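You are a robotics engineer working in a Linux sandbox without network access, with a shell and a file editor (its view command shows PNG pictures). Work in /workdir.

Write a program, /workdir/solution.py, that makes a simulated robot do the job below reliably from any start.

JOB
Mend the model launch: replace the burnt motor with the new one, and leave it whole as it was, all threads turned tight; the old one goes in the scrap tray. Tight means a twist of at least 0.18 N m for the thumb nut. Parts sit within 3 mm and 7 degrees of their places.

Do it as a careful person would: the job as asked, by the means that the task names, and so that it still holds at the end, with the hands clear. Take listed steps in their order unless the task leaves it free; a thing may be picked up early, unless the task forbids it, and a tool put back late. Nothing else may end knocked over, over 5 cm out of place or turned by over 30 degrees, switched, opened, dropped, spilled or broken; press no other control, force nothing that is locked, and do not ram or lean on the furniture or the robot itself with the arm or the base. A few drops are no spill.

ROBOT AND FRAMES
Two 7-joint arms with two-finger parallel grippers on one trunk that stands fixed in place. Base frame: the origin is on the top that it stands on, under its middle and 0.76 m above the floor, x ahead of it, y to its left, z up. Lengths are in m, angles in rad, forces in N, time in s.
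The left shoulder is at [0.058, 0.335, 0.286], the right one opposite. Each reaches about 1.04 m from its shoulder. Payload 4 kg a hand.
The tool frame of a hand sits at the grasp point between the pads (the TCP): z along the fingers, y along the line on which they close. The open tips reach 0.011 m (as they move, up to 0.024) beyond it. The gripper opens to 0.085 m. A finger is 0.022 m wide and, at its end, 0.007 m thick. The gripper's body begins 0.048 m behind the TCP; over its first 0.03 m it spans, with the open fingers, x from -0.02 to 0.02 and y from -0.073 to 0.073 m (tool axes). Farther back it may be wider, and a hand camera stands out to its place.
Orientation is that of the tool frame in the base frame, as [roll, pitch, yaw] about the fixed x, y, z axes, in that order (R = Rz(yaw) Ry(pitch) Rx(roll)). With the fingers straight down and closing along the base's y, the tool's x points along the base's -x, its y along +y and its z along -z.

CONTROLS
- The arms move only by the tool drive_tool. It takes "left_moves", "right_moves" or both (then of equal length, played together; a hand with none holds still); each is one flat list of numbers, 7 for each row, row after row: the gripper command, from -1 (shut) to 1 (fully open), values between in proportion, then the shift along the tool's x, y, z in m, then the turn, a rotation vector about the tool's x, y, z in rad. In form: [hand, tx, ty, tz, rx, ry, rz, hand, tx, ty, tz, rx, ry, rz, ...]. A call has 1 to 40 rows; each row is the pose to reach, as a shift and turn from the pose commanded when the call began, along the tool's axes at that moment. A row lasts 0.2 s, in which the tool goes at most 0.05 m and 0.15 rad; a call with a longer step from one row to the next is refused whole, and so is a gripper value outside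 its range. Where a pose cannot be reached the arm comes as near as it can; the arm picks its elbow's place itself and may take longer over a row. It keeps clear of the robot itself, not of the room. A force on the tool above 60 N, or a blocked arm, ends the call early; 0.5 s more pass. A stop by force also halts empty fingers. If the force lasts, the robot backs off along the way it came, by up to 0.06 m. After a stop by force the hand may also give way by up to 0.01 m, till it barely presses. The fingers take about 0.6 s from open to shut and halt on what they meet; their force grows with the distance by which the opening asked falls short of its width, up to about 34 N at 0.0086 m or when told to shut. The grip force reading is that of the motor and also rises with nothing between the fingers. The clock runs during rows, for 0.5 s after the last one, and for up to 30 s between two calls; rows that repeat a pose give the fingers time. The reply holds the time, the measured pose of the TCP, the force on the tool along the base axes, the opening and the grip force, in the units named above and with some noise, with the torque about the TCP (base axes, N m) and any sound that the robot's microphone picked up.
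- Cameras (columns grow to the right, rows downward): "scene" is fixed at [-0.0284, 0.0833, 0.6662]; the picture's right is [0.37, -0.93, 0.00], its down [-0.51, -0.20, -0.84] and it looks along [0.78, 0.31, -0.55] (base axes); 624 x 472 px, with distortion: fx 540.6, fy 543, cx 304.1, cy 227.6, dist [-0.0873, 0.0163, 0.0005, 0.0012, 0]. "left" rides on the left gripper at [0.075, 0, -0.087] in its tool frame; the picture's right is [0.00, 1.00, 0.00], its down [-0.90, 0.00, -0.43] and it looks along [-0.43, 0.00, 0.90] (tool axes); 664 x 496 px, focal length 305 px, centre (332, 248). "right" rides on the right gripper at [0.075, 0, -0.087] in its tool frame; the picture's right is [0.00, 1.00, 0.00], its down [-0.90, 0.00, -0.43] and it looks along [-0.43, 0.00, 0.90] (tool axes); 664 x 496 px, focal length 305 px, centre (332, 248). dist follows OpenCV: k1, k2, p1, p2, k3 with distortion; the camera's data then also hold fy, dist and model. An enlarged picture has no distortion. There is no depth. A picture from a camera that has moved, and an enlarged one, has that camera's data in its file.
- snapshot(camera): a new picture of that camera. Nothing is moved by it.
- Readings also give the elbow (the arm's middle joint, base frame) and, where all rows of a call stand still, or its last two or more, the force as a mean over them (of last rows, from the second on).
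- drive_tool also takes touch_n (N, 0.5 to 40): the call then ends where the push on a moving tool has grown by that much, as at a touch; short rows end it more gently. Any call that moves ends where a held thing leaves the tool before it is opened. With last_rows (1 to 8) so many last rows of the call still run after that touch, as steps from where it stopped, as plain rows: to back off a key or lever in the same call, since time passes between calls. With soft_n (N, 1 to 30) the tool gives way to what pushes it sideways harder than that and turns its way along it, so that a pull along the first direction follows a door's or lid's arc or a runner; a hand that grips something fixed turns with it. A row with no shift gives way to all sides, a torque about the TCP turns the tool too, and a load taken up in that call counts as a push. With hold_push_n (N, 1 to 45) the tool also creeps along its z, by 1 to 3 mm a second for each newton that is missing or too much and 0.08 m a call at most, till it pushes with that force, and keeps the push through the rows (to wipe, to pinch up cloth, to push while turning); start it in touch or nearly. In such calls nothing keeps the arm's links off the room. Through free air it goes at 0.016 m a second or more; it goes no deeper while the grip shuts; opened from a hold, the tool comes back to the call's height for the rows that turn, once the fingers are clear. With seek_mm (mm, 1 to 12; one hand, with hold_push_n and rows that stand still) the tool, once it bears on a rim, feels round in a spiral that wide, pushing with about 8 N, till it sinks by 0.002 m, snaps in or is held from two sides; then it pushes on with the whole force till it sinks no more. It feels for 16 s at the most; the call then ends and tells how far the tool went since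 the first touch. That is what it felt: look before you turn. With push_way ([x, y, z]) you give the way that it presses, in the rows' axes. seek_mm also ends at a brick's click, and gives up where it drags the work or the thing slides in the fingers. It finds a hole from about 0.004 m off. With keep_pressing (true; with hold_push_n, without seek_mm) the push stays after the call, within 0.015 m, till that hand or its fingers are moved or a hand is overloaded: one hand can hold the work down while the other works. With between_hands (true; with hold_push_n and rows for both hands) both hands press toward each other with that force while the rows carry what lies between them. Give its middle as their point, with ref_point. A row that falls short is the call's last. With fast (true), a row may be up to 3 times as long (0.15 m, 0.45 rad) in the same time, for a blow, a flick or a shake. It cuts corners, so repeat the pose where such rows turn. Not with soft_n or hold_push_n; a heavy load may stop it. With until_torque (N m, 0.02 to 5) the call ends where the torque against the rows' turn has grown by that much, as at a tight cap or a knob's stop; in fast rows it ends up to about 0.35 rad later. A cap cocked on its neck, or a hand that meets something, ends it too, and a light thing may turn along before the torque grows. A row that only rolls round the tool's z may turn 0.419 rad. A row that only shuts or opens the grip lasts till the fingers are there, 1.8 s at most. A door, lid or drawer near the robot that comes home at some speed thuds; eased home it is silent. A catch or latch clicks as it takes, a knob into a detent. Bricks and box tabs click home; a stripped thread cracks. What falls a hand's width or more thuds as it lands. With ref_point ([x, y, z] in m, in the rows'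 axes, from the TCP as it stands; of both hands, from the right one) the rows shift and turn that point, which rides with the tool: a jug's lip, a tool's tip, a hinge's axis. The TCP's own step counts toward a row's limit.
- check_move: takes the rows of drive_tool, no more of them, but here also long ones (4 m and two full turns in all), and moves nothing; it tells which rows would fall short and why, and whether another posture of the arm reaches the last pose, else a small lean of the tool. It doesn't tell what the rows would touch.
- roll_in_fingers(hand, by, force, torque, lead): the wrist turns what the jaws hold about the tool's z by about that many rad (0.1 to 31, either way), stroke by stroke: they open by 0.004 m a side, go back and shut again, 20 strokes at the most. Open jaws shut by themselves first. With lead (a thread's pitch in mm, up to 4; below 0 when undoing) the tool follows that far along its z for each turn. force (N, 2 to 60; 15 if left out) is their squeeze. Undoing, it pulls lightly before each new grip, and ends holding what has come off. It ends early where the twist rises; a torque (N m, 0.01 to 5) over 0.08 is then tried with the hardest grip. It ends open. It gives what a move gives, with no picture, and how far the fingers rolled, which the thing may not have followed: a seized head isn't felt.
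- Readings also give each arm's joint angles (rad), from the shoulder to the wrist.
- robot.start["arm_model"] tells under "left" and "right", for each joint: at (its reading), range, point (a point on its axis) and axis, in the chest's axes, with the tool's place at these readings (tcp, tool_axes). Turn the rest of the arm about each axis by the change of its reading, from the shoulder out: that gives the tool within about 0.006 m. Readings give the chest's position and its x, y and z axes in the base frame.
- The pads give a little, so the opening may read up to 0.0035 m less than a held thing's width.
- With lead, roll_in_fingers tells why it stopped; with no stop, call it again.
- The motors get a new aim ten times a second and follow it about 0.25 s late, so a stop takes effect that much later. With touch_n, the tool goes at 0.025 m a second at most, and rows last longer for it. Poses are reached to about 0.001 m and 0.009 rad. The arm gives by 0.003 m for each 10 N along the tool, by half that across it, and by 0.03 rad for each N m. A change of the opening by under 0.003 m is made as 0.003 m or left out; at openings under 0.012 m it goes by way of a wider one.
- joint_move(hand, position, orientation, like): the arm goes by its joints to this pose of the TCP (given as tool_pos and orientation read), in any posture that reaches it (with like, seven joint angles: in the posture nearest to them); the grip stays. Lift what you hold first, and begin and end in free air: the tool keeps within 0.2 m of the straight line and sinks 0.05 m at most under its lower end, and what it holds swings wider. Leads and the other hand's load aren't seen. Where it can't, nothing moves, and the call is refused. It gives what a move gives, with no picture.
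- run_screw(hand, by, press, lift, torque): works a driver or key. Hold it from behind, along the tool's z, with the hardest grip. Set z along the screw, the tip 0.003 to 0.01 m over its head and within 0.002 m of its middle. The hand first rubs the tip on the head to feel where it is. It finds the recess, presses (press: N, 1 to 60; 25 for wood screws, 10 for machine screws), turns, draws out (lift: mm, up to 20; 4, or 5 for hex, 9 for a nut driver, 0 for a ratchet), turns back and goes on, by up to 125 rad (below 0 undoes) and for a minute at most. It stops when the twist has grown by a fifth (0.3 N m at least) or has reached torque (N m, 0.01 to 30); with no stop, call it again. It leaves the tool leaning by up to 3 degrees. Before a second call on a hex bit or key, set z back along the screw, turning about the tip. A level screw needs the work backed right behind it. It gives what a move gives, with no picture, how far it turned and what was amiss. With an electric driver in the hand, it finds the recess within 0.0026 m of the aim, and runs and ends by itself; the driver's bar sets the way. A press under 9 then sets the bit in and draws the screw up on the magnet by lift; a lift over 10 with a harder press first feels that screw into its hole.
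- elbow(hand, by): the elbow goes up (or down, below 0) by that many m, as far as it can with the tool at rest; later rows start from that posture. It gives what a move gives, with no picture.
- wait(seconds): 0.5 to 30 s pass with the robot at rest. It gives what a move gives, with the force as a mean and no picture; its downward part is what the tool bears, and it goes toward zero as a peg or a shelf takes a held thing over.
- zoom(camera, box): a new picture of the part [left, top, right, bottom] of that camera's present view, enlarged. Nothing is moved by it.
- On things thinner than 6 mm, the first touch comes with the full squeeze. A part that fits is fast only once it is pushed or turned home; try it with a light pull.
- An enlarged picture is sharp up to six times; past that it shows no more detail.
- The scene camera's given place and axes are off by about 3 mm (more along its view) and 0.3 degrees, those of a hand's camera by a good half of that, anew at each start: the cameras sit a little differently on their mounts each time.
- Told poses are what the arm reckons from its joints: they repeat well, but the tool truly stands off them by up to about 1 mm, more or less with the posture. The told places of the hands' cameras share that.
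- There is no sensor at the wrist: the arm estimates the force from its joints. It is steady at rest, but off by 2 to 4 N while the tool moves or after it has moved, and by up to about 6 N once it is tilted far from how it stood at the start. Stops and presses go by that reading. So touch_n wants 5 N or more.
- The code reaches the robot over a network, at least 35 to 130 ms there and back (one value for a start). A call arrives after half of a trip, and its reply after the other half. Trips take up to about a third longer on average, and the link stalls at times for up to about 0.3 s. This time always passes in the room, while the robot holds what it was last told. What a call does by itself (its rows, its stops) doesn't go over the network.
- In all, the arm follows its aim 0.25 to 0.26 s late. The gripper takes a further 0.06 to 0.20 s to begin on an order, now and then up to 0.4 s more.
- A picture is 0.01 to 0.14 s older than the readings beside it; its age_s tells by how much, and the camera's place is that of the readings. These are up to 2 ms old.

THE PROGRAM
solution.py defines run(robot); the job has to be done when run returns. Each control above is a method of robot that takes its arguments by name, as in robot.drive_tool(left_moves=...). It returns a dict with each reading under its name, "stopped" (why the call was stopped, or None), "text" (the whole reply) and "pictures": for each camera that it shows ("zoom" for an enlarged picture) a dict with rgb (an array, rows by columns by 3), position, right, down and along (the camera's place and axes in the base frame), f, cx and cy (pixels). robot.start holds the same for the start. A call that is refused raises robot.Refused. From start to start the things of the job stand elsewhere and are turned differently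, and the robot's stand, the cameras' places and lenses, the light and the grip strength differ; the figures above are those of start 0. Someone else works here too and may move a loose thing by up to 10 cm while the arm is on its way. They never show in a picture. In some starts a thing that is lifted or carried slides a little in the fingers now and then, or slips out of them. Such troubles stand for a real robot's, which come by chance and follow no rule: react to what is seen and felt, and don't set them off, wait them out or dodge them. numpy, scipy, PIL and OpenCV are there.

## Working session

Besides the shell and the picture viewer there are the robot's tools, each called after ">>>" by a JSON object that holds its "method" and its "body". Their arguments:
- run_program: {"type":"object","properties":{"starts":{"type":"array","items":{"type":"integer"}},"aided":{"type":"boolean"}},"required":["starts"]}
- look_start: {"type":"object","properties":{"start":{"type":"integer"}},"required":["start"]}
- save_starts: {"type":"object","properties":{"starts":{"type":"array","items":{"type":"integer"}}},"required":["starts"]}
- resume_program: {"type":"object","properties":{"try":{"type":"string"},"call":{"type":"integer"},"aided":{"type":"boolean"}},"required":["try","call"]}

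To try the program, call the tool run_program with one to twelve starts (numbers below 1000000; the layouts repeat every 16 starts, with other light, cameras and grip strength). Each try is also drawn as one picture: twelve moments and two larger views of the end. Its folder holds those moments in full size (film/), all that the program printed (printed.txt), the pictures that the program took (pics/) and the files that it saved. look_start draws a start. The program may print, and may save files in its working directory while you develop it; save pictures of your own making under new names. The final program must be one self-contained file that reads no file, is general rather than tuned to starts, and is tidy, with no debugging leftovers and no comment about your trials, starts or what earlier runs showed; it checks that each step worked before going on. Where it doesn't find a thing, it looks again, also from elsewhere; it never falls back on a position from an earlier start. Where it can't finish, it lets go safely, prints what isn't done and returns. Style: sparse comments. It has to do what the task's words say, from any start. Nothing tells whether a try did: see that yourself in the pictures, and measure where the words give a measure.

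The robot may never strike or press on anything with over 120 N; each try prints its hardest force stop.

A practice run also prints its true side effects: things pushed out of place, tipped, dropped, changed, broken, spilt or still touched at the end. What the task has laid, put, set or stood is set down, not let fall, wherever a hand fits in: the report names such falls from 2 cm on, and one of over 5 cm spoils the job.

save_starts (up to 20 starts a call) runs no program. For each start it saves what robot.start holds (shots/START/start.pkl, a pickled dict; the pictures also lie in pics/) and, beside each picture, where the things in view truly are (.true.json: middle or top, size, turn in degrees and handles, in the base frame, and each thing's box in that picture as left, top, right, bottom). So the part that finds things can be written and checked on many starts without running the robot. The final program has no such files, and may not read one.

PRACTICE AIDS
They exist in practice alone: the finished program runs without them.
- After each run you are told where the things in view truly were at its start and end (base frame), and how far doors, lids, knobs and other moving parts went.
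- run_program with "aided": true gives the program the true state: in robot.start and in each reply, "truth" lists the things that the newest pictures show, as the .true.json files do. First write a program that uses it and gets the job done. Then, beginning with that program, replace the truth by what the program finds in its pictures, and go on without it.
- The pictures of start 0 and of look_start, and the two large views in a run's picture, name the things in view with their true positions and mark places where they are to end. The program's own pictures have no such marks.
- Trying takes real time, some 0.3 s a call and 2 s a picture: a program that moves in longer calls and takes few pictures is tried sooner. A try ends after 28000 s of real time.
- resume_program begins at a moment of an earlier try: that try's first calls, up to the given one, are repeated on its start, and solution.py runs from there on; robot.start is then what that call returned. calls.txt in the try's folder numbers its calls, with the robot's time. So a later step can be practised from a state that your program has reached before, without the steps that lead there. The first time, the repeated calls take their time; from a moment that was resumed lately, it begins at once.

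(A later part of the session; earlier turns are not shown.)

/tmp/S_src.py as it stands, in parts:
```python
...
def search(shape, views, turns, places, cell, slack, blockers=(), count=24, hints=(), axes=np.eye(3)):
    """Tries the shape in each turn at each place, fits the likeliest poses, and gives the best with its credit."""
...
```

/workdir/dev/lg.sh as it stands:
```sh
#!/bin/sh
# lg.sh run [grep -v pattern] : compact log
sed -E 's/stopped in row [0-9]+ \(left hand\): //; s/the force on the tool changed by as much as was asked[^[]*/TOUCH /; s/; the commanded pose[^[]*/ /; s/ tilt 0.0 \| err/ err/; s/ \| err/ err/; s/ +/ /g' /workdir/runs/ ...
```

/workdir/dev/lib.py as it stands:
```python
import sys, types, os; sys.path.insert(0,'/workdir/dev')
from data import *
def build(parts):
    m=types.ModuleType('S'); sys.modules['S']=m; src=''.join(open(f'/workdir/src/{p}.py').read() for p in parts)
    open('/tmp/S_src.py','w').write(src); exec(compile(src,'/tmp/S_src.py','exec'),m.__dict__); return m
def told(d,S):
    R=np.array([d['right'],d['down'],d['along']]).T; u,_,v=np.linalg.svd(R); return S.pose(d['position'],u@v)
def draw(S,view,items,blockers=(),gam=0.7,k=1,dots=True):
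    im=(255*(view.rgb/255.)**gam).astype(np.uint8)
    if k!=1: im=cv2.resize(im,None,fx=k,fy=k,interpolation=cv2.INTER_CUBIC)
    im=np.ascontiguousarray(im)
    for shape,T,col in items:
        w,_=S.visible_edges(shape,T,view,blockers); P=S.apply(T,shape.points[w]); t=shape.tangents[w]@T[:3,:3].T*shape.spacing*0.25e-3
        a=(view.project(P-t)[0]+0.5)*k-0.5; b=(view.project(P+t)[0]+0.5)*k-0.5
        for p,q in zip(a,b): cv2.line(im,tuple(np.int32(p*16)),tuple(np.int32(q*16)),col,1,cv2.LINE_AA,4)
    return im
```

```bash
cd /workdir && dev/lg.sh 018_start134 200 | awk -F'#' '{split($2,a," "); if (a[1]>=150 && a[1]<=455) print}' | head -150
```

```text
 320.3 #150 STOP drive_tool the held thing left the tool [0.665, 0.406, 0.1209] [0.3, -0.1, 0.4] [0.028, 0.848, 0.284, 1.185, -0.202, 1.094, -0.089] left joints allow a turn about the tool's z of: [3.
 320.3 #150 recover Dropped('the part slipped out of the fingers')
 321.7 #151 locate motor clamp
 330.7 #158 track_boat -> True n3 0.70 at (682.9 452.7 -20.9) yaw 15.8 err (0.0 -0.0 -0.9) tyaw 16.0 ttilt 0 
 330.7 #158 spot -> 0.80 at (670.9 408.1 50.4) yaw 19.1 tilt 90.9 err (-0.1 0.1 -0.6) tyaw 19.0 ttilt 89 
 330.7 #158 pick motor clamp (650.3 400.7 81.0) lean 1 wrist [60. 13.] width 10 open 19 gap 1.3
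 345.7 #160 track_boat -> True n1 0.86 at (683.5 452.8 -20.6) yaw 15.9 err (0.6 0.1 -0.6) tyaw 16.0 ttilt 0 
 350.5 #163 close_on -> width 9.9 grip (21.4 0.0 30.5) credit 0.97 
 351.8 #164 put table
 351.8 #165 feel_grip -> True 0.94 grip (21.4 -0.0 29.3) at (671.3 408.7 67.2) yaw 18.8 tilt 90.8 err (0.3 -0.3 0.2) tyaw 19.0 ttilt 89 
 360.2 #167 STOP drive_tool TOUCH [0.5484, 0.283, 0.0116] [-0.7, 0.2, 0.7] [0.632, 0.833, 0.546, 1.916, -0.363, 0.326, -0.75] 
 360.2 #167 lower -> True aim (547.9 282.8 10.3) lean 18 wrist [ 24. 101.] off (0.5 0.2 1.3) 
 362.6 #169 locate motor clamp
 369.6 #174 spot -> 1.02 at (568.7 304.1 -11.1) yaw 46.5 tilt 90.0 err (-0.3 -0.9 -1.1) tyaw 46.0 ttilt 90 
 369.6 #174 bring burnt motor -> tray ========
 369.6 #174 locate burnt motor
 377.1 #178 track_boat -> True n2 0.82 at (683.3 452.6 -20.8) yaw 15.8 err (0.4 -0.1 -0.8) tyaw 16.0 ttilt 0 
 377.1 #178 spot -> 0.67 at (717.5 462.6 44.8) yaw 15.5 err (-0.2 -0.4 -1.2) tyaw 16.0 ttilt 0 [12s]
 377.1 #178 pick burnt motor (716.1 462.2 61.4) lean 5 wrist [60. 5.] width 30 open 39 gap 1.4
 392.8 #180 track_boat -> True n1 0.82 at (683.2 452.7 -20.3) yaw 15.8 err (0.4 0.0 -0.3) tyaw 16.0 ttilt 0 
 400.7 #187 close_on -> width 30.0 grip (0.5 0.0 16.8) credit 0.63 
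 402.2 #188 put tray
 402.2 #189 feel_grip -> True 0.26 grip (19.7 -0.5 30.3) at (737.9 469.0 53.5) yaw -161.0 tilt 74.5 err (10.0 3.4 -18.7) tyaw 15.0 ttilt 0 
 402.2 #189 recover Trouble('it cannot be set down')
 406.4 #190 STOP drive_tool TOUCH [0.7163, 0.4618, 0.0623] [-1.1, -0.4, 1.2] [-0.099, 1.023, 0.237, 1.004, -0.23, 1.051, 0.052] 
 408.9 #192 locate burnt motor
 415.0 #197 track_boat -> True n2 0.81 at (683.2 452.7 -20.5) yaw 15.8 err (0.3 0.0 -0.5) tyaw 16.0 ttilt 0 
 415.0 #197 spot -> 0.68 at (717.8 462.1 45.0) yaw 15.6 err (0.1 0.1 -1.0) tyaw 15.0 ttilt 0 [11s]
 415.0 #197 pick burnt motor (719.2 462.5 61.6) lean 5 wrist [83. 4.] width 30 open 39 gap 1.3
 429.6 #199 track_boat -> True n1 0.82 at (683.2 452.7 -20.5) yaw 15.9 err (0.3 -0.0 -0.5) tyaw 16.0 ttilt 0 
 437.6 #206 close_on -> width 30.0 grip (-0.5 0.0 17.0) credit 0.56 
 439.1 #207 STOP drive_tool the held thing left the tool [0.7201, 0.4619, 0.0818] [-0.1, -0.5, 0.0] [-0.155, 1.183, 0.183, 0.565, -0.169, 1.487, -0.017] left joints allow a turn about the tool's z of:
 439.1 #207 recover Dropped('the part slipped out of the fingers')
 440.5 #208 locate burnt motor
 450.1 #215 track_boat -> True n3 0.69 at (683.0 452.5 -20.9) yaw 15.8 err (0.1 -0.2 -0.9) tyaw 16.0 ttilt 0 
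 450.1 #215 spot -> 0.59 at (717.3 462.7 44.6) yaw 16.1 err (-0.5 -0.2 -1.4) tyaw 16.0 ttilt 0 [13s]
 470.5 #221 track_boat -> True n3 0.74 at (683.0 452.5 -21.4) yaw 15.9 err (0.1 -0.2 -1.4) tyaw 16.0 ttilt 0 
 470.5 #221 spot -> 0.66 at (717.4 462.9 44.2) yaw 16.3 err (-0.4 0.0 -1.8) tyaw 16.0 ttilt 0 [14s]
 470.5 #221 pick burnt motor (718.8 463.3 64.8) lean 5 wrist [83. 5.] width 30 open 39 gap 1.4
 487.4 #223 track_boat -> True n1 0.82 at (682.9 452.9 -20.6) yaw 15.9 err (0.0 0.2 -0.6) tyaw 16.0 ttilt 0 
 494.4 #229 close_on -> width 30.0 grip (0.0 0.0 22.0) credit 0.59 
 496.1 #230 put tray
 496.1 #231 feel_grip -> True 0.67 grip (0.7 -0.1 21.3) at (717.7 463.2 64.8) yaw 16.3 tilt 0.8 err (0.9 0.3 0.9) tyaw 16.0 ttilt 0 
 497.8 #232 DRILL drop burnt motor (34.0 -35.3 123.0)
 497.8 #232 recover Dropped('drill')
 500.2 #234 locate burnt motor
 509.6 #241 track_boat -> True n3 0.66 at (682.9 452.9 -21.0) yaw 15.8 err (0.0 0.2 -0.9) tyaw 16.0 ttilt 0 
 509.6 #241 spot -> 0.63 at (716.9 463.0 44.7) yaw 15.7 err (-0.9 0.1 -1.3) tyaw 16.0 ttilt 0 [13s]
 530.2 #247 track_boat -> True n3 0.76 at (683.1 452.3 -20.9) yaw 15.9 err (0.2 -0.4 -0.9) tyaw 16.0 ttilt 0 
 530.2 #247 spot -> 0.66 at (717.2 462.6 44.7) yaw 16.0 err (-0.6 -0.4 -1.3) tyaw 16.0 ttilt 0 [17s]
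 530.2 #247 pick burnt motor (715.8 462.2 65.3) lean 5 wrist [60. 6.] width 30 open 39 gap 1.3
 549.9 #249 track_boat -> True n1 0.81 at (683.4 452.7 -20.4) yaw 15.9 err (0.5 0.0 -0.4) tyaw 16.0 ttilt 0 
 557.7 #256 close_on -> width 30.0 grip (-0.3 0.0 19.9) credit 0.62 
 559.5 #257 put tray
 559.5 #258 feel_grip -> True 0.33 grip (0.2 -0.0 19.4) at (717.7 463.1 66.1) yaw 15.7 tilt 1.3 err (0.9 0.1 0.2) tyaw 16.0 ttilt 0 
 571.2 #262 STOP drive_tool TOUCH [0.7507, 0.2793, 0.0158] [-1.7, 0.0, 1.1] [0.096, 1.161, 0.058, 0.833, -0.047, 1.087, -0.07] 
 572.6 #263 lower -> False aim (750.9 279.1 11.2) lean 4 wrist [63. 6.] off (1.8 -0.2 4.4) 
 574.9 #265 feel_grip -> True 0.74 grip (-0.1 -0.0 19.8) at (751.7 278.5 23.6) yaw 1.0 tilt 0.6 err (0.2 -0.4 0.5) tyaw 1.0 ttilt 1 
 580.1 #268 STOP drive_tool TOUCH [0.7512, 0.2795, 0.0158] [-2.1, -0.3, 1.0] [0.098, 1.161, 0.058, 0.833, -0.045, 1.086, -0.073] 
 581.4 #269 lower -> True aim (751.2 279.6 11.5) lean 4 wrist [62. 6.] off (0.7 -0.2 3.9) 
 584.6 #271 locate burnt motor
 590.3 #276 spot -> 0.75 at (753.3 279.4 -5.4) yaw 1.4 tilt 0.1 err (-0.2 -0.4 -1.3) tyaw 1.0 ttilt 0 
 590.3 #276 bring new motor -> seat ========
 590.3 #276 locate new motor
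 597.4 #280 spot -> 0.88 at (620.0 270.2 -9.2) yaw -158.8 tilt 0.1 err (1.0 -0.5 -1.2) tyaw -159.0 ttilt 0 
 597.4 #280 pick new motor (618.6 269.7 7.4) lean 5 wrist [ 38. -148.] width 30 open 39 gap 4.4
 613.1 #288 close_on -> width 30.0 grip (0.0 0.0 16.9) credit 0.67 
 614.4 #289 put seat
 614.4 #290 feel_grip -> True 0.78 grip (0.9 -0.0 15.7) at (617.5 269.2 7.6) yaw -158.4 tilt 0.9 err (-0.4 -0.5 0.7) tyaw -159.0 ttilt 0 
 620.3 #292 DRILL drop new motor (-1.5 -39.3 123.9)
 620.3 #292 recover Dropped('drill')
 621.6 #293 locate new motor
 631.8 #300 track_boat -> True n3 0.72 at (683.0 452.9 -20.7) yaw 15.9 err (0.1 0.2 -0.7) tyaw 16.0 ttilt 0 
 631.8 #300 spot -> 0.66 at (663.7 331.9 -6.8) yaw 54.7 tilt 113.7 err (0.1 -1.0 -1.7) tyaw 54.0 ttilt 115 
 644.1 #306 spot -> 0.78 at (663.8 332.6 -6.4) yaw 54.1 tilt 115.5 err (0.2 -0.3 -1.3) tyaw 54.0 ttilt 115 
 644.1 #306 pick new motor (653.8 331.2 13.8) lean 37 wrist [21. 42.] width 30 open 39 gap 1.5
 665.3 #315 close_on -> width 29.6 grip (2.9 0.0 21.6) credit 0.82 
 666.8 #316 put seat
 666.8 #317 feel_grip -> True 0.07 grip (12.5 -0.1 30.3) at (659.7 322.8 -2.6) yaw 31.5 tilt 127.7 err (2.9 -10.0 -13.9) tyaw 55.0 ttilt 129 
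 666.8 #317 recover Trouble('it cannot be set down')
 670.2 #318 STOP drive_tool TOUCH [0.6465, 0.331, 0.0142] [-2.3, 0.4, 0.2] [0.56, 0.988, 0.74, 2.04, 0.707, -0.534, 1.042] 
 672.7 #320 locate new motor
 683.7 #326 spot -> 0.79 at (659.1 328.6 -5.8) yaw 54.9 tilt 131.5 err (-0.6 -0.2 -0.8) tyaw 55.0 ttilt 132 
 683.7 #326 pick new motor (654.6 328.3 14.2) lean 16 wrist [ 22. -119.] width 30 open 39 gap 2.7
 709.4 #336 close_on -> width 30.0 grip (0.7 0.0 21.0) credit 0.86 
 710.8 #337 put seat
 710.8 #338 feel_grip -> True 0.85 grip (0.6 -0.0 21.1) at (655.9 329.4 8.9) yaw 54.6 tilt 131.7 err (-0.8 -0.5 -0.2) tyaw 55.0 ttilt 132 
 714.1 #339 STOP drive_tool the held thing left the tool [0.6472, 0.3194, 0.0449] [-2.2, -0.2, 0.3] [-0.234, 0.885, -0.555, 1.625, 1.016, 0.682, 1.504] left joints allow a turn about the tool's z of: 
 714.1 #339 recover Dropped('the part slipped out of the fingers')
 715.5 #340 locate new motor
 724.3 #347 track_boat -> True n3 0.75 at (682.8 452.6 -20.7) yaw 15.8 err (-0.1 -0.1 -0.7) tyaw 16.0 ttilt 0 
 724.3 #347 spot -> 0.63 at (676.5 297.0 -6.6) yaw 75.2 tilt 113.6 err (-0.6 -0.8 -1.7) tyaw 75.0 ttilt 65 [15s]
 746.2 #354 ELBOW {'hand': 'left', 'by': 0.03176998307669188} [0.388, 0.4111, 0.5371] [-0.22, 0.941, -0.714, 1.145, 0.592, 1.246, 1.777]
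 747.9 #354 STOP elbow None [0.6552, 0.2715, 0.1324] [0.3, 0.0, 0.1] [-0.049, 0.857, -0.305, 1.15, 0.248, 1.169, 1.986] 
 747.9 #354 spot -> 0.76 at (676.7 297.3 -6.3) yaw 75.5 tilt 114.3 err (-0.5 -0.5 -1.3) tyaw 75.0 ttilt 65 
 747.9 #354 pick new motor (674.8 305.2 6.1) lean 17 wrist [ 23. -22.] width 56 open 65 gap 3.1
 763.5 #359 close_on -> width 57.8 grip (0.1 7.2 13.0) credit 0.81 
 764.8 #360 put seat
 764.8 #361 feel_grip -> True 0.85 grip (-0.0 7.7 12.0) at (671.9 298.8 9.7) yaw 75.1 tilt 115.4 err (-0.2 0.1 -0.3) tyaw 75.0 ttilt 65 
 771.4 #363 STOP drive_tool TOUCH [0.6304, 0.2703, 0.0064] [0.0, -0.5, 0.7] [0.185, 1.393, 0.267, 0.443, -0.176, 1.803, 0.159] 
 771.4 #363 lower -> True aim (630.5 270.0 4.1) lean 28 wrist [104. -5.] off (-0.1 0.3 2.3) 
 773.9 #365 locate new motor
 780.4 #370 spot -> 0.83 at (625.4 263.1 -9.7) yaw 75.7 err (0.3 -0.6 -1.7) tyaw 76.0 ttilt 0 
 780.4 #370 pick new motor (625.8 264.5 6.9) lean 5 wrist [49. 76.] width 30 open 39 gap 4.4
 791.5 #378 close_on -> width 30.0 grip (-0.2 0.0 16.8) credit 0.68 
 792.8 #379 put seat
 792.8 #380 feel_grip -> True 0.79 grip (1.3 -0.0 15.2) at (626.0 265.9 7.2) yaw 75.4 tilt 0.7 err (-0.1 0.1 0.3) tyaw 75.0 ttilt 0 
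 798.5 #382 feel_grip -> True 0.85 grip (1.3 -0.0 15.0) at (717.2 462.6 67.3) yaw 15.8 tilt 0.2 err (0.4 0.6 0.3) tyaw 16.0 ttilt 1 
 798.5 #383 track_boat -> True n1 0.78 at (682.9 452.9 -20.6) yaw 15.9 err (0.0 0.2 -0.6) tyaw 16.0 ttilt 0 
 803.6 #387 STOP drive_tool TOUCH [0.7177, 0.4635, 0.0699] [-1.2, -0.3, 0.3] [-0.138, 1.211, 0.312, 0.55, -0.304, 1.51, 0.026] 
 805.3 #388 STOP drive_tool TOUCH [0.7173, 0.4635, 0.0699] [-0.2, -0.5, -0.2] [-0.136, 1.208, 0.312, 0.559, -0.3, 1.501, 0.024] 
 805.3 #388 lower -> False aim (717.6 462.8 60.0) lean 6 wrist [84. 5.] off (-0.3 0.7 9.9) 
 806.7 #390 feel_grip -> True 0.85 grip (1.3 -0.0 14.8) at (717.6 463.2 67.4) yaw 16.3 tilt 0.7 err (0.8 0.3 0.5) tyaw 16.0 ttilt 0 
 807.6 #392 feel_grip -> True 0.86 grip (1.4 -0.0 14.8) at (717.6 462.6 67.4) yaw 16.3 tilt 0.3 err (0.8 -0.3 0.5) tyaw 16.0 ttilt 1 
 807.6 #393 track_boat -> True n1 0.77 at (683.0 452.6 -20.4) yaw 15.8 err (0.1 -0.1 -0.3) tyaw 16.0 ttilt 0 
 813.4 #398 STOP drive_tool TOUCH [0.7167, 0.4634, 0.0698] [-0.5, -1.0, 0.2] [-0.136, 1.216, 0.311, 0.539, -0.295, 1.52, 0.017] 
 815.1 #399 STOP drive_tool TOUCH [0.7165, 0.4634, 0.0698] [-0.8, -1.3, 0.4] [-0.136, 1.216, 0.309, 0.538, -0.293, 1.52, 0.017] 
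 815.1 #399 lower -> False aim (717.2 463.2 60.0) lean 7 wrist [86. 4.] off (-0.7 0.2 9.8) 
 816.5 #401 feel_grip -> True 0.85 grip (1.4 -0.0 14.8) at (718.0 462.3 67.6) yaw 16.0 tilt 0.4 err (0.2 0.3 0.5) tyaw 16.0 ttilt 1 
 817.3 #403 feel_grip -> True 0.86 grip (1.4 -0.0 14.8) at (718.0 462.3 68.1) yaw 15.9 tilt 0.4 err (0.2 0.3 1.0) tyaw 16.0 ttilt 1 
 817.3 #404 track_boat -> True n1 0.77 at (682.8 452.5 -20.4) yaw 16.0 err (-0.1 -0.2 -0.4) tyaw 16.0 ttilt 0 
 823.2 #409 STOP drive_tool TOUCH [0.7169, 0.4623, 0.0699] [-1.0, -1.4, -0.3] [-0.136, 1.216, 0.305, 0.538, -0.29, 1.52, 0.014] 
 824.9 #410 STOP drive_tool TOUCH [0.7173, 0.4618, 0.0698] [-0.6, -1.3, 0.1] [-0.136, 1.223, 0.304, 0.525, -0.288, 1.529, 0.012] 
 824.9 #410 lower -> False aim (717.5 461.6 60.0) lean 7 wrist [86. 5.] off (-0.2 0.2 9.8) 
 826.2 #412 feel_grip -> True 0.86 grip (1.4 -0.0 14.8) at (717.5 462.7 67.6) yaw 16.4 tilt 0.4 err (0.7 -0.2 0.5) tyaw 16.0 ttilt 1 
 827.1 #414 feel_grip -> True 0.86 grip (1.4 -0.0 14.8) at (717.4 462.7 67.6) yaw 16.4 tilt 0.4 err (0.6 -0.2 0.5) tyaw 16.0 ttilt 1 
 827.1 #415 track_boat -> True n1 0.78 at (682.9 452.8 -20.4) yaw 15.8 err (0.0 0.0 -0.4) tyaw 16.0 ttilt 0 
 833.6 #420 lower -> True aim (718.4 463.2 60.0) lean 7 wrist [87. 4.] off (0.4 -0.6 1.0) 
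 836.5 #422 locate new motor
 842.4 #427 track_boat -> True n2 0.81 at (683.6 452.5 -20.8) yaw 15.9 err (0.7 -0.2 -0.8) tyaw 16.0 ttilt 0 
 842.4 #427 spot -> 0.90 at (718.2 462.0 44.7) yaw 16.0 err (0.4 -0.9 -1.3) tyaw 16.0 ttilt 0 
 842.4 #427 bring motor clamp -> seat ========
 842.4 #427 locate motor clamp
 851.0 #431 spot -> 1.05 at (568.7 304.4 -11.7) yaw 46.4 tilt 90.0 err (-0.3 -0.6 -1.7) tyaw 46.0 ttilt 90 
 851.0 #431 pick motor clamp (571.7 301.5 -4.6) lean 45 wrist [104. 154.] width 80 open 85 gap 2.4
 870.2 #439 close_on -> width 80.2 grip (-2.3 0.0 9.0) credit 0.93 
 871.5 #440 put seat
 871.5 #441 feel_grip -> True 0.97 grip (-0.9 0.6 7.8) at (576.0 298.2 0.3) yaw 46.3 tilt 93.0 err (0.0 0.2 1.3) tyaw 46.0 ttilt 90 
 890.0 #445 STOP drive_tool TOUCH [0.5628, 0.269, -0.0029] [-1.7, 0.1, -0.5] [-0.623, 1.201, -0.972, 2.231, 2.457, 0.841, 1.347] 
 890.0 #445 lower -> True aim (563.1 269.9 -6.1) lean 36 wrist [34. 0.] off (-0.3 -0.9 3.2) 
 892.5 #447 locate motor clamp
 899.5 #449 STOP drive_tool None [0.5982, 0.2635, 0.1249] [0.1, -1.2, -0.2] [0.187, 0.703, 0.108, 1.45, 3.06, -0.97, 3.061] left hand out of reach, approached as far as the arm can: row 2 (row 2: join
 899.5 #449 recover Trouble('the pose is out of reach')
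 901.5 #451 locate motor clamp
 902.3 #452 STOP drive_tool None [0.5977, 0.263, 0.1545] [-0.4, -0.6, -1.2] [0.19, 0.665, 0.113, 1.415, 3.063, -1.044, 3.058] left hand out of reach, approached as far as the arm can: row 1 (row 1: jo
 902.3 #452 recover Trouble('the pose is out of reach')
 904.4 #454 locate motor clamp
 905.2 #455 STOP drive_tool None [0.5968, 0.263, 0.183] [-0.8, -0.2, -0.1] [0.192, 0.632, 0.117, 1.375, 3.068, -1.117, 3.054] left hand out of reach, approached as far as the arm can: row 1 (row 1: jo
 905.2 #455 recover Trouble('the pose is out of reach')
```

```bash
cd /workdir && dev/lg.sh 018_start139 180 | awk -F'#' '{split($2,a," "); if (a[1]>=340 && a[1]<=470) print}' | grep -v "track_boat\|STOP drive_tool TOUCH" | head -70; echo; dev/lg.sh 018_start128 180 | awk -F'#' '{split($2,a," "); if (a[1]>=355 && a[1]<=400) print}' | head -30; echo; dev/lg.sh 018_start142 180 | awk -F'#' '{split($2,a," "); if (a[1]>=95 && a[1]<=150) print}' | head -40
```

```text
 633.1 #343 close_on -> width 25.2 grip (0.3 0.0 16.0) credit 0.84 
 634.5 #344 put seat
 634.5 #345 feel_grip -> True 0.90 grip (-0.3 -0.0 15.5) at (724.3 357.4 6.5) yaw 98.7 tilt 0.7 err (0.3 -0.6 -0.0) tyaw 66.0 ttilt 1 
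 638.8 #347 DRILL drop thumb nut (-0.6 -40.2 119.3)
 638.8 #347 recover Dropped('drill')
 640.1 #348 locate thumb nut
 649.4 #356 ELBOW {'hand': 'left', 'by': 0.061548989870726545} [0.3932, 0.509, 0.4709] [-0.469, 1.127, -1.042, 0.85, 0.89, 1.513, 1.939]
 651.8 #356 STOP elbow None [0.6962, 0.4287, 0.1479] [0.0, 0.0, 0.9] [-0.248, 0.956, -0.246, 0.869, 0.202, 1.337, 2.229] 
 651.8 #356 spot -> 0.90 at (686.2 397.5 -9.8) yaw -100.9 err (0.2 -0.5 -0.3) tyaw -101.0 ttilt 0 
 651.8 #356 pick thumb nut (686.2 397.5 7.1) lean 0 wrist [57. 88.] width 26 open 35 gap 4.4
 671.6 #365 close_on -> width 24.9 grip (0.7 0.0 16.2) credit 0.81 
 673.0 #366 put seat
 673.0 #367 feel_grip -> True 0.23 grip (-0.2 0.0 17.0) at (686.5 396.2 4.6) yaw -81.5 tilt 81.9 err (-0.3 -4.2 0.2) tyaw -109.0 ttilt 1 
 678.3 #369 DRILL drop thumb nut (-38.5 -107.2 62.3)
 678.3 #369 recover Dropped('drill')
 679.7 #370 locate thumb nut
 689.4 #377 spot -> 0.66 at (704.8 382.3 -7.0) yaw -106.5 tilt 90.0 err (0.4 -0.0 -0.0) tyaw -106.0 ttilt 90 
 702.2 #383 spot -> 0.91 at (704.6 382.6 -7.3) yaw -107.0 tilt 90.0 err (0.2 0.4 -0.3) tyaw -106.0 ttilt 90 
 702.2 #383 pick thumb nut (702.3 383.4 9.7) lean 0 wrist [60. 69.] width 16 open 25 gap 4.5
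 710.8 #388 close_on -> width 15.9 grip (0.5 2.5 17.3) credit 0.63 
 712.2 #389 put seat
 712.2 #390 feel_grip -> True 0.86 grip (-1.0 2.5 18.7) at (704.4 381.9 6.3) yaw -104.7 tilt 89.3 err (0.0 -0.4 -1.7) tyaw -106.0 ttilt 90 
 720.0 #392 lower -> True aim (713.6 371.8 11.6) lean 7 wrist [ 60. -94.] off (0.3 -0.0 -1.3) 
 722.5 #394 locate thumb nut
 728.5 #399 spot -> 0.95 at (712.2 368.2 -7.5) yaw 96.4 tilt 90.0 err (-0.3 -0.5 -0.5) tyaw 96.0 ttilt 90 
 728.5 #399 pick thumb nut (707.3 367.7 8.6) lean 17 wrist [27. 6.] width 26 open 35 gap 1.3
 737.3 #404 close_on -> width 24.9 grip (0.5 0.0 16.4) credit 0.79 
 738.7 #405 put seat
 738.7 #406 feel_grip -> True 0.84 grip (0.6 -0.0 16.1) at (708.1 368.4 7.4) yaw 96.0 tilt 90.1 err (-0.4 -0.3 0.4) tyaw 96.0 ttilt 90 
 743.4 #408 lower -> True aim (716.3 329.5 8.1) lean 17 wrist [29. 13.] off (0.5 -0.6 0.2) 
 746.1 #410 locate thumb nut
 752.1 #415 spot -> 0.93 at (721.5 330.1 -8.0) yaw 96.7 tilt 90.0 err (0.0 0.4 -1.0) tyaw 97.0 ttilt 90 
 752.1 #415 pick thumb nut (723.0 330.3 8.8) lean 5 wrist [75. 7.] width 26 open 35 gap 4.4
 763.9 #423 close_on -> width 25.2 grip (0.2 0.0 17.3) credit 0.78 
 765.3 #424 put seat
 765.3 #425 feel_grip -> True 0.88 grip (1.1 -0.0 16.2) at (723.3 331.3 7.7) yaw 96.4 tilt 90.0 err (-0.3 -0.4 -0.3) tyaw 95.0 ttilt 89 
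 768.4 #427 lower -> True aim (721.9 329.8 9.1) lean 5 wrist [75. 8.] off (-0.2 0.1 0.2) 
 771.2 #429 locate thumb nut
 776.7 #434 spot -> 0.91 at (721.2 331.0 -7.3) yaw 96.8 tilt 90.0 err (0.7 0.3 -0.3) tyaw 97.0 ttilt 90 
 776.7 #434 pick thumb nut (721.2 331.0 9.6) lean 0 wrist [63. 7.] width 26 open 35 gap 4.4
 789.0 #441 close_on -> width 24.9 grip (-0.1 0.0 16.4) credit 0.74 
 790.4 #442 put seat
 790.4 #443 feel_grip -> True 0.85 grip (0.3 -0.1 16.2) at (721.0 330.5 8.1) yaw 94.6 tilt 90.5 err (0.4 -0.2 0.1) tyaw 97.0 ttilt 90 
 793.4 #445 lower -> True aim (721.4 329.8 9.0) lean 2 wrist [65. 8.] off (0.3 0.1 0.3) 
 796.2 #447 locate thumb nut
 802.0 #452 spot -> 0.91 at (721.6 330.6 -7.7) yaw 97.0 tilt 90.0 err (0.1 -0.1 -0.7) tyaw 97.0 ttilt 90 
 802.0 #452 pick thumb nut (721.6 330.6 9.2) lean 0 wrist [63. 7.] width 26 open 35 gap 4.4
 811.7 #457 close_on -> width 24.9 grip (0.3 0.0 16.7) credit 0.74 
 813.1 #458 put seat
 813.1 #459 feel_grip -> True 0.85 grip (0.8 -0.1 16.1) at (721.6 330.6 8.3) yaw 94.6 tilt 90.5 err (0.1 -0.1 0.3) tyaw 97.0 ttilt 90 
 816.3 #461 lower -> True aim (720.9 330.0 8.9) lean 1 wrist [65. 7.] off (0.0 -0.6 -0.0) 
 818.9 #463 locate thumb nut
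 824.6 #468 spot -> 0.91 at (721.4 329.7 -7.6) yaw 96.2 tilt 90.0 err (-0.1 -0.1 -0.6) tyaw 96.0 ttilt 90 
 824.6 #468 pick thumb nut (721.4 329.7 9.3) lean 0 wrist [63. 7.] width 26 open 35 gap 4.4

 708.2 #356 close_on -> width 79.9 grip (2.2 0.0 8.4) credit 0.85 
 709.6 #357 put seat
 709.6 #358 feel_grip -> True 0.97 grip (1.5 0.3 9.0) at (702.2 314.8 -1.2) yaw -2.8 tilt 87.6 err (0.2 0.8 -0.2) tyaw -2.0 ttilt 90 
 714.4 #360 DRILL drop motor clamp (58.1 -48.3 105.8)
 714.4 #360 recover Dropped('drill')
 716.6 #362 locate motor clamp
 726.5 #368 spot -> 0.61 at (703.3 315.8 -8.3) yaw 178.8 tilt 73.8 err (2.3 2.8 1.7) tyaw 2.0 ttilt 90 
 743.2 #374 spot -> 0.31 at (700.9 313.2 -10.4) yaw 1.5 tilt 90.1 err (-0.1 0.2 -0.4) tyaw 2.0 ttilt 90 
 758.5 #380 spot -> 0.83 at (701.4 313.2 -10.7) yaw 1.2 tilt 90.0 err (0.4 0.2 -0.7) tyaw 2.0 ttilt 90 
 758.5 #380 recover Stuck('the fingers find no room at the motor clamp')
 767.2 #382 locate motor clamp
 770.9 #386 spot -> 0.94 at (700.9 313.2 -10.9) yaw 1.6 tilt 90.1 err (-0.1 0.2 -0.9) tyaw 2.0 ttilt 90 
 770.9 #386 recover Stuck('the fingers find no room at the motor clamp')
 778.5 #388 bring thumb nut -> table ========
 778.5 #388 locate thumb nut
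 783.0 #392 spot -> 0.19 at (691.2 348.7 69.0) yaw -27.4 tilt 102.9 err (24.6 -22.7 81.5) tyaw 45.0 ttilt 0 
 795.5 #398 spot -> 0.13 at (696.8 352.8 63.6) yaw -90.4 tilt 122.8 err (28.0 -20.3 77.0) tyaw 45.0 ttilt 0 

 207.2 #97 close_on -> width 27.5 grip (-0.9 -0.4 19.2) credit 0.83 
 208.6 #98 put table
 208.6 #99 feel_grip -> True 0.92 grip (-1.2 -0.0 18.9) at (713.8 471.3 53.9) yaw -79.6 tilt 38.3 err (-0.1 1.6 1.0) tyaw -160.0 ttilt 38 
 213.7 #101 DRILL drop thumb nut (2.7 -59.1 117.6)
 213.7 #101 recover Dropped('drill')
 215.1 #102 locate thumb nut
 223.1 #109 track_boat -> True n3 0.77 at (713.8 504.5 -19.8) yaw -4.8 err (-0.5 1.2 0.2) tyaw -5.0 ttilt 0 
 223.1 #109 spot -> 0.87 at (710.4 485.8 40.2) yaw 174.1 tilt 179.3 err (0.4 0.8 0.7) tyaw -157.0 ttilt 180 
 223.1 #109 pick thumb nut (706.9 472.7 65.7) lean 28 wrist [ 53. -84.] width 27 open 36 gap 0.4
 231.1 #111 track_boat -> True n1 0.81 at (714.2 504.2 -19.7) yaw -4.7 err (-0.2 0.9 0.3) tyaw -5.0 ttilt 0 
 237.0 #115 recover Trouble('the fingers missed it')
 238.0 #116 STOP drive_tool the held thing left the tool [0.704, 0.4624, 0.0842] [-0.8, -1.2, -3.0] [0.271, 0.998, 0.546, 1.21, 0.028, 0.864, 1.827] left joints allow a turn about 
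 238.0 #116 bring motor clamp -> table ========
 238.0 #116 locate motor clamp
 247.0 #121 track_boat -> True n2 0.86 at (714.3 504.6 -19.8) yaw -4.7 err (-0.1 1.3 0.2) tyaw -5.0 ttilt 0 
 247.0 #121 spot -> 1.04 at (719.2 504.3 62.2) yaw -4.7 err (0.2 1.3 0.2) tyaw -5.0 ttilt 0 
 247.0 #121 pick motor clamp (719.2 504.2 79.2) lean 0 wrist [ 75. -19.] width 20 open 29 gap 2.8
 254.1 #123 track_boat -> True n1 0.84 at (714.5 504.6 -19.6) yaw -4.7 err (0.2 1.3 0.4) tyaw -5.0 ttilt 0 
 263.5 #130 close_on -> width 19.9 grip (-0.9 0.0 17.6) credit 0.91 
 265.5 #131 put table
 265.5 #132 feel_grip -> True 0.94 grip (-1.1 -0.0 17.5) at (718.8 504.4 89.0) yaw -4.8 tilt 0.5 err (-0.2 1.4 1.0) tyaw -5.0 ttilt 0 
 273.9 #134 lower -> True aim (654.9 370.0 5.0) lean 1 wrist [50. 37.] off (0.7 0.2 -0.1) 
 276.5 #136 locate motor clamp
 282.5 #142 ELBOW {'hand': 'left', 'by': 0.07089109758077095} [0.391, 0.2028, 0.512] [0.391, 0.99, 1.089, 1.3, -0.864, 1.344, -1.737]
 285.0 #142 STOP elbow None [0.6314, 0.3906, 0.126] [-0.6, -0.7, -1.5] [0.054, 0.794, 0.312, 1.286, -0.251, 1.1, -2.128] 
 285.0 #142 spot -> 1.11 at (655.4 369.6 -15.0) yaw 40.2 tilt 179.9 err (0.4 0.6 -0.0) tyaw 40.0 ttilt 0 
 285.0 #142 bring burnt motor -> tray ========
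 285.0 #142 locate burnt motor
 292.7 #146 track_boat -> True n2 0.89 at (714.1 505.2 -19.7) yaw -4.8 err (-0.3 1.9 0.3) tyaw -5.0 ttilt 0 
 292.7 #146 spot -> 0.82 at (749.6 502.5 46.2) yaw -5.0 tilt 0.1 err (-0.9 1.8 0.2) tyaw -5.0 ttilt 0 
 292.7 #146 pick burnt motor (744.7 502.9 64.1) lean 17 wrist [ 44. -27.] width 30 open 39 gap 1.2
 300.4 #148 track_boat -> True n1 0.87 at (714.2 504.8 -19.6) yaw -4.8 err (-0.2 1.5 0.4) tyaw -5.0 ttilt 0 
```

```bash
cd /workdir && cat dev/common.py dev/t_stuck.py dev/t_spot.py dev/show.py dev/t_plan.py; cat runs/01[678]_*/log.txt | grep "feel_grip" | awk '{print}' | sed -E 's/ +/ /g' | python3 -c "
import sys,re
n=0
for l in sys.stdin:
    m=re.search(r'feel_grip -> (\w+) ([\d.]+) grip \(([^)]*)\).*err \(([^)]*)\)',l)
    if not m: continue
    n+=1
    e=[float(x) for x in m[4].split()]
    if m[1]=='False' or max(map(abs,e))>2.0: print(l.strip()[:170])
print(n)"
```

```text
from lib import *
import time
np.set_printoptions(suppress=True,precision=2,linewidth=200)
MOUNTS=pickle.load(open('/workdir/dev/mounts.pkl','rb'))
def setup(parts=('a_head','b_shape','c_view')):
    S=build(list(parts))
    return S
def shapes(S):
    return {'launch hull':S.boat_shape(),'scrap tray':S.tray_shape(),'thumb nut':S.nut_shape(),'motor clamp':S.clamp_shape(),
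            'burnt motor':S.motor_shape(S.CHARRED,None),'new motor':S.motor_shape(S.STEEL,S.RED)}
OFF={'launch hull':[-.0157,0,-.05],'scrap tray':[0,0,-.014],'thumb nut':[0,0,.0025],'motor clamp':[0,0,0],'burnt motor':[-.0075,0,0],'new motor':[-.0075,0,0]}
def truth_pose(S,t):
    R=S.rot(t['yaw']*S.DEG*S.Z)@S.rot(t.get('tilt',0)*S.DEG*S.X)
    c=t['centre'] if 'centre' in t else [t['top'][0],t['top'][1],-0.006]
    return S.pose(c,R)@S.pose(OFF[t['name']])
ALL=('a_head','b_shape','c_view','d_hand','e_bench','f_job')
class FakeRobot:
    Refused=type('Refused',(Exception,),{})
    def __init__(s): s.start=pickle.load(open('/workdir/shots/0/start.pkl','rb'))
def replay(S,run,ns,D=None):
    """worker in the state of the last picture, and the views with these call numbers"""
    D=D or load(run); ds=[d for d in D if d['n'] in ns]; w=S.Worker(FakeRobot()); d=ds[-1]; b=w.bench
    N={t.name:t for t in (b.boat,b.tray,*b.parts)}
    for n,T in d['poses'].items(): N[n].pose=T
    if b.boat.pose is not None: b.table=b.boat.pose[2,3]
    w.mount,w.white=d['mount'],d['white']; vs=[]
    for d in ds:
        w.hand.width=d['width']; w.hand.pose=w.hand.aim=d['tool']; w.held=N.get(d['held']); w.grip=d['grip']; vs.append(w.view(d,d['tool']))
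    return w,N,vs,ds
# t_stuck.py run n thing goal : plan from the state at picture n
from common import *
S=setup(ALL); run,n,name,goal=sys.argv[1],int(sys.argv[2]),sys.argv[3],sys.argv[4]; D=load(run)
first=[d['n'] for d in D][:2]; n=[d['n'] for d in D if d['n']<=n][-1]
w,N,vs,ds=replay(S,run,first+[n],D); b=w.bench; b.map_table(vs[:2]); th=N[name]
print('in boat',S.apply(S.inv(b.boat.pose),th.pose[:3,3])*1e3)
for u in (0,2,4):
    t0=time.time()
    try: T,wd,op=b.plan(th,goal,u); print('closing in boat',(b.boat.pose[:3,:3].T@T[:3,1]).round(2),'lean',round(S.lean_of(T)/S.DEG),'w',round(wd*1e3,1),round(op*1e3,1),'gap',round(b.hand_gap(op,T)*1e3,1),'grip',((S.inv(T)@th.pose)[:3,3]*1e3).round(1),f'{time.time()-t0:.1f}s',b.placing(th,S.inv(T)@th.pose,wd,goal,th.pose[:3,3])[1][1])
    except S.Trouble as e: print(e)
# t_spot.py run thing radius n1,n2,.. [more sets] : repeats spot() on recorded views
from common import *
S=setup(ALL); run,name,rad=sys.argv[1],sys.argv[2],float(sys.argv[3]); D=load(run)
for a in sys.argv[4:]:
    hi=int(a); ns=[d['n'] for d in D if d['n']<=hi][-3:]
    w,N,vs,ds=replay(S,run,ns,D); t=ds[-1]['truth'][name]; th=N[name]; th.pose=None; t0=time.time()
    c,T=w.spot(th,vs,np.array(t['centre'])+[.02,.01,0],rad,None)
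    print(ns,f'{c:.2f}',((T@S.inv(S.pose(OFF[name])))[:3,3]-t['centre'])*1e3,np.degrees(S.angle(T[:3,2],S.Z)).round(),t['tilt'],f'{time.time()-t0:.1f}s')
# show.py run n1 n2 ... : pictures with these call numbers (nearest at or before)
from common import *
D=load(sys.argv[1]); ims=[]; lab=[]
for n in map(int,sys.argv[2:]):
    d=[d for d in D if d['n']<=n][-1]; ims.append((255*(d['rgb']/255.)**.7).astype(np.uint8)); lab.append(f"{d['n']} {d['tag']}")
sheet(ims,min(3,len(ims)),labels=lab,maxw=1600)
from common import *
import glob
S=setup(('a_head','b_shape','c_view','d_hand','e_bench')); DEG=S.DEG
RES={}
for f in glob.glob('/tmp/res*.pkl'): RES.update(pickle.load(open(f,'rb')))
def bench(s):
    D=load(f'014_start{s}'); m=MOUNTS[s]; d=D[0]; b=S.Bench(S.tool_pose([.375,.05,.26],np.pi))
    N={'launch hull':b.boat,'scrap tray':b.tray,'thumb nut':b.nut,'motor clamp':b.clamp,'burnt motor':b.old,'new motor':b.new}
    for n,t in d['truth'].items():
        if n in N: N[n].pose=truth_pose(S,t)
    for p in b.parts[:3]: p.pose=b.seat(p)
    v=S.View(d,d['tool']@m); pts=S.apply(b.boat.pose,S.grid(5,120,130,0)); pts=pts[v.shows(pts,b.others())]; c=v.read(v.rgb,pts)+1.; white=np.median(c/c[:,1:2],0)
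    b.map_table([S.View(d,d['tool']@m,[(S.gripper(.085),d['tool'])],white)])
    return b,N,D
def do(b,part,goal,out):
    for k in range(5):
        t0=time.time()
        try: T,w,op=b.plan(part,goal,0)
        except S.Trouble as e: out.append('NOGRASP'); return False
        G=S.inv(T)@part.pose; gap=min(b.hand_gap(op,S.backed(T,x)) for x in (0,.008,.02,.04)); near=part.pose[:3,3]; part.pose=None
        c,(U,kind)=b.placing(part,G,w,goal,near); P=U@G
        out.append(f"[w{w*1e3:.0f} l{S.lean_of(T)/DEG:.0f} g{gap*1e3:.1f} d{(S.tip_length(w)-G[2,3])*1e3:.0f}>{kind} l{S.lean_of(U)/DEG:.0f}"+(f" {P[0,3]:.2f},{P[1,3]:.2f}" if kind=='table' else f" g{b.hand_gap(S.opening_for(w),U)*1e3:.1f}")+f" {time.time()-t0:.0f}s]")
        up=max((u for _,u in part.rests),key=lambda u:u@P[2,:3]); P=S.pose(P[:3,3],S.rot(S.swing(P[:3,:3]@up,S.Z))@P[:3,:3])
        if kind!='seat': P=S.raised(P,-b.height(part.shape,P)+0.004*(kind=='tray'))
        part.pose=P
        if kind==goal: return True
    return False
if __name__=='__main__':
  for s in [int(a) for a in sys.argv[2:]]:
    b,N,D=bench(s)
    if sys.argv[1]=='job':
        out=[]
        for part,goal in ((b.nut,'table'),(b.clamp,'table'),(b.old,'tray'),(b.new,'seat'),(b.clamp,'seat'),(b.nut,'seat')):
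            out.append(part.name.split()[0 if 'or' in part.name[-2:] else 1]); do(b,part,goal,out)
        print(s,*out,flush=True)
    else:
        home={n:t.pose for n,t in N.items()}
        for i,n in enumerate(list(N)[2:]):
            if (s,n) not in RES or s in (103,105) or (s,n) in ((102,'burnt motor'),(109,'thumb nut'),(109,'new motor')): continue
            for k,t in N.items(): t.pose=home[k]
            for p in b.parts[:i]: p.pose=None
            N[n].pose=RES[s,n]; out=[]; ab=b.aboard(N[n])
            if n in('thumb nut','motor clamp'):
                if ab: do(b,N[n],'table',out)
                b.nut.pose=b.nut.pose if n=='thumb nut' else None
            ok=do(b,N[n],'tray' if n=='burnt motor' else 'seat',out)
            print(s,n,'hull' if ab else 'table',*out,'' if ok else 'FAIL',flush=True)
319.6 #165 feel_grip -> True 0.87 grip (-0.5 0.0 15.8) at (754.6 470.5 70.1) yaw -16.4 tilt 0.2 | err (-0.2 0.4 2.1) tyaw -16.0 ttilt 1
275.8 #144 feel_grip -> True 0.26 grip (-5.1 0.2 29.8) at (706.1 445.0 44.7) yaw 156.1 tilt 132.1 | err (-1.5 -8.8 -1.6) tyaw 12.0 ttilt 10
623.1 #309 feel_grip -> False 0.09 grip (0.3 -7.2 13.3) at (700.4 406.3 5.4) yaw -17.9 tilt 0.3 | err (0.5 -0.0 0.4) tyaw -18.0 ttilt 179
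830.0 #428 feel_grip -> True 0.68 grip (-2.5 2.2 22.2) at (671.5 357.5 4.1) yaw 88.8 tilt 108.1 | err (3.5 1.9 -4.1) tyaw 172.0 ttilt 108
402.2 #189 feel_grip -> True 0.26 grip (19.7 -0.5 30.3) at (737.9 469.0 53.5) yaw -161.0 tilt 74.5 | err (10.0 3.4 -18.7) tyaw 15.0 ttilt 0
666.8 #317 feel_grip -> True 0.07 grip (12.5 -0.1 30.3) at (659.7 322.8 -2.6) yaw 31.5 tilt 127.7 | err (2.9 -10.0 -13.9) tyaw 55.0 ttilt 129
197.6 #98 feel_grip -> True 0.29 grip (-8.0 0.2 31.2) at (704.7 432.2 37.6) yaw 44.5 tilt 12.0 | err (-2.4 -3.3 -19.9) tyaw 160.0 ttilt 140
543.5 #285 feel_grip -> True 0.72 grip (-0.3 0.1 14.3) at (720.6 439.4 42.9) yaw -7.3 tilt 0.6 | err (-0.4 3.4 -1.1) tyaw -7.0 ttilt 0
575.1 #306 feel_grip -> True 0.96 grip (1.5 -0.0 20.0) at (726.6 471.2 90.8) yaw -7.6 tilt 0.2 | err (-0.4 2.2 0.8) tyaw -8.0 ttilt 0
665.3 #361 feel_grip -> True 0.97 grip (1.1 -0.0 16.9) at (612.1 347.1 1.1) yaw -28.0 tilt 85.6 | err (0.8 2.5 -0.1) tyaw 164.0 ttilt 90
673.0 #367 feel_grip -> True 0.23 grip (-0.2 0.0 17.0) at (686.5 396.2 4.6) yaw -81.5 tilt 81.9 | err (-0.3 -4.2 0.2) tyaw -109.0 ttilt 1
380
```

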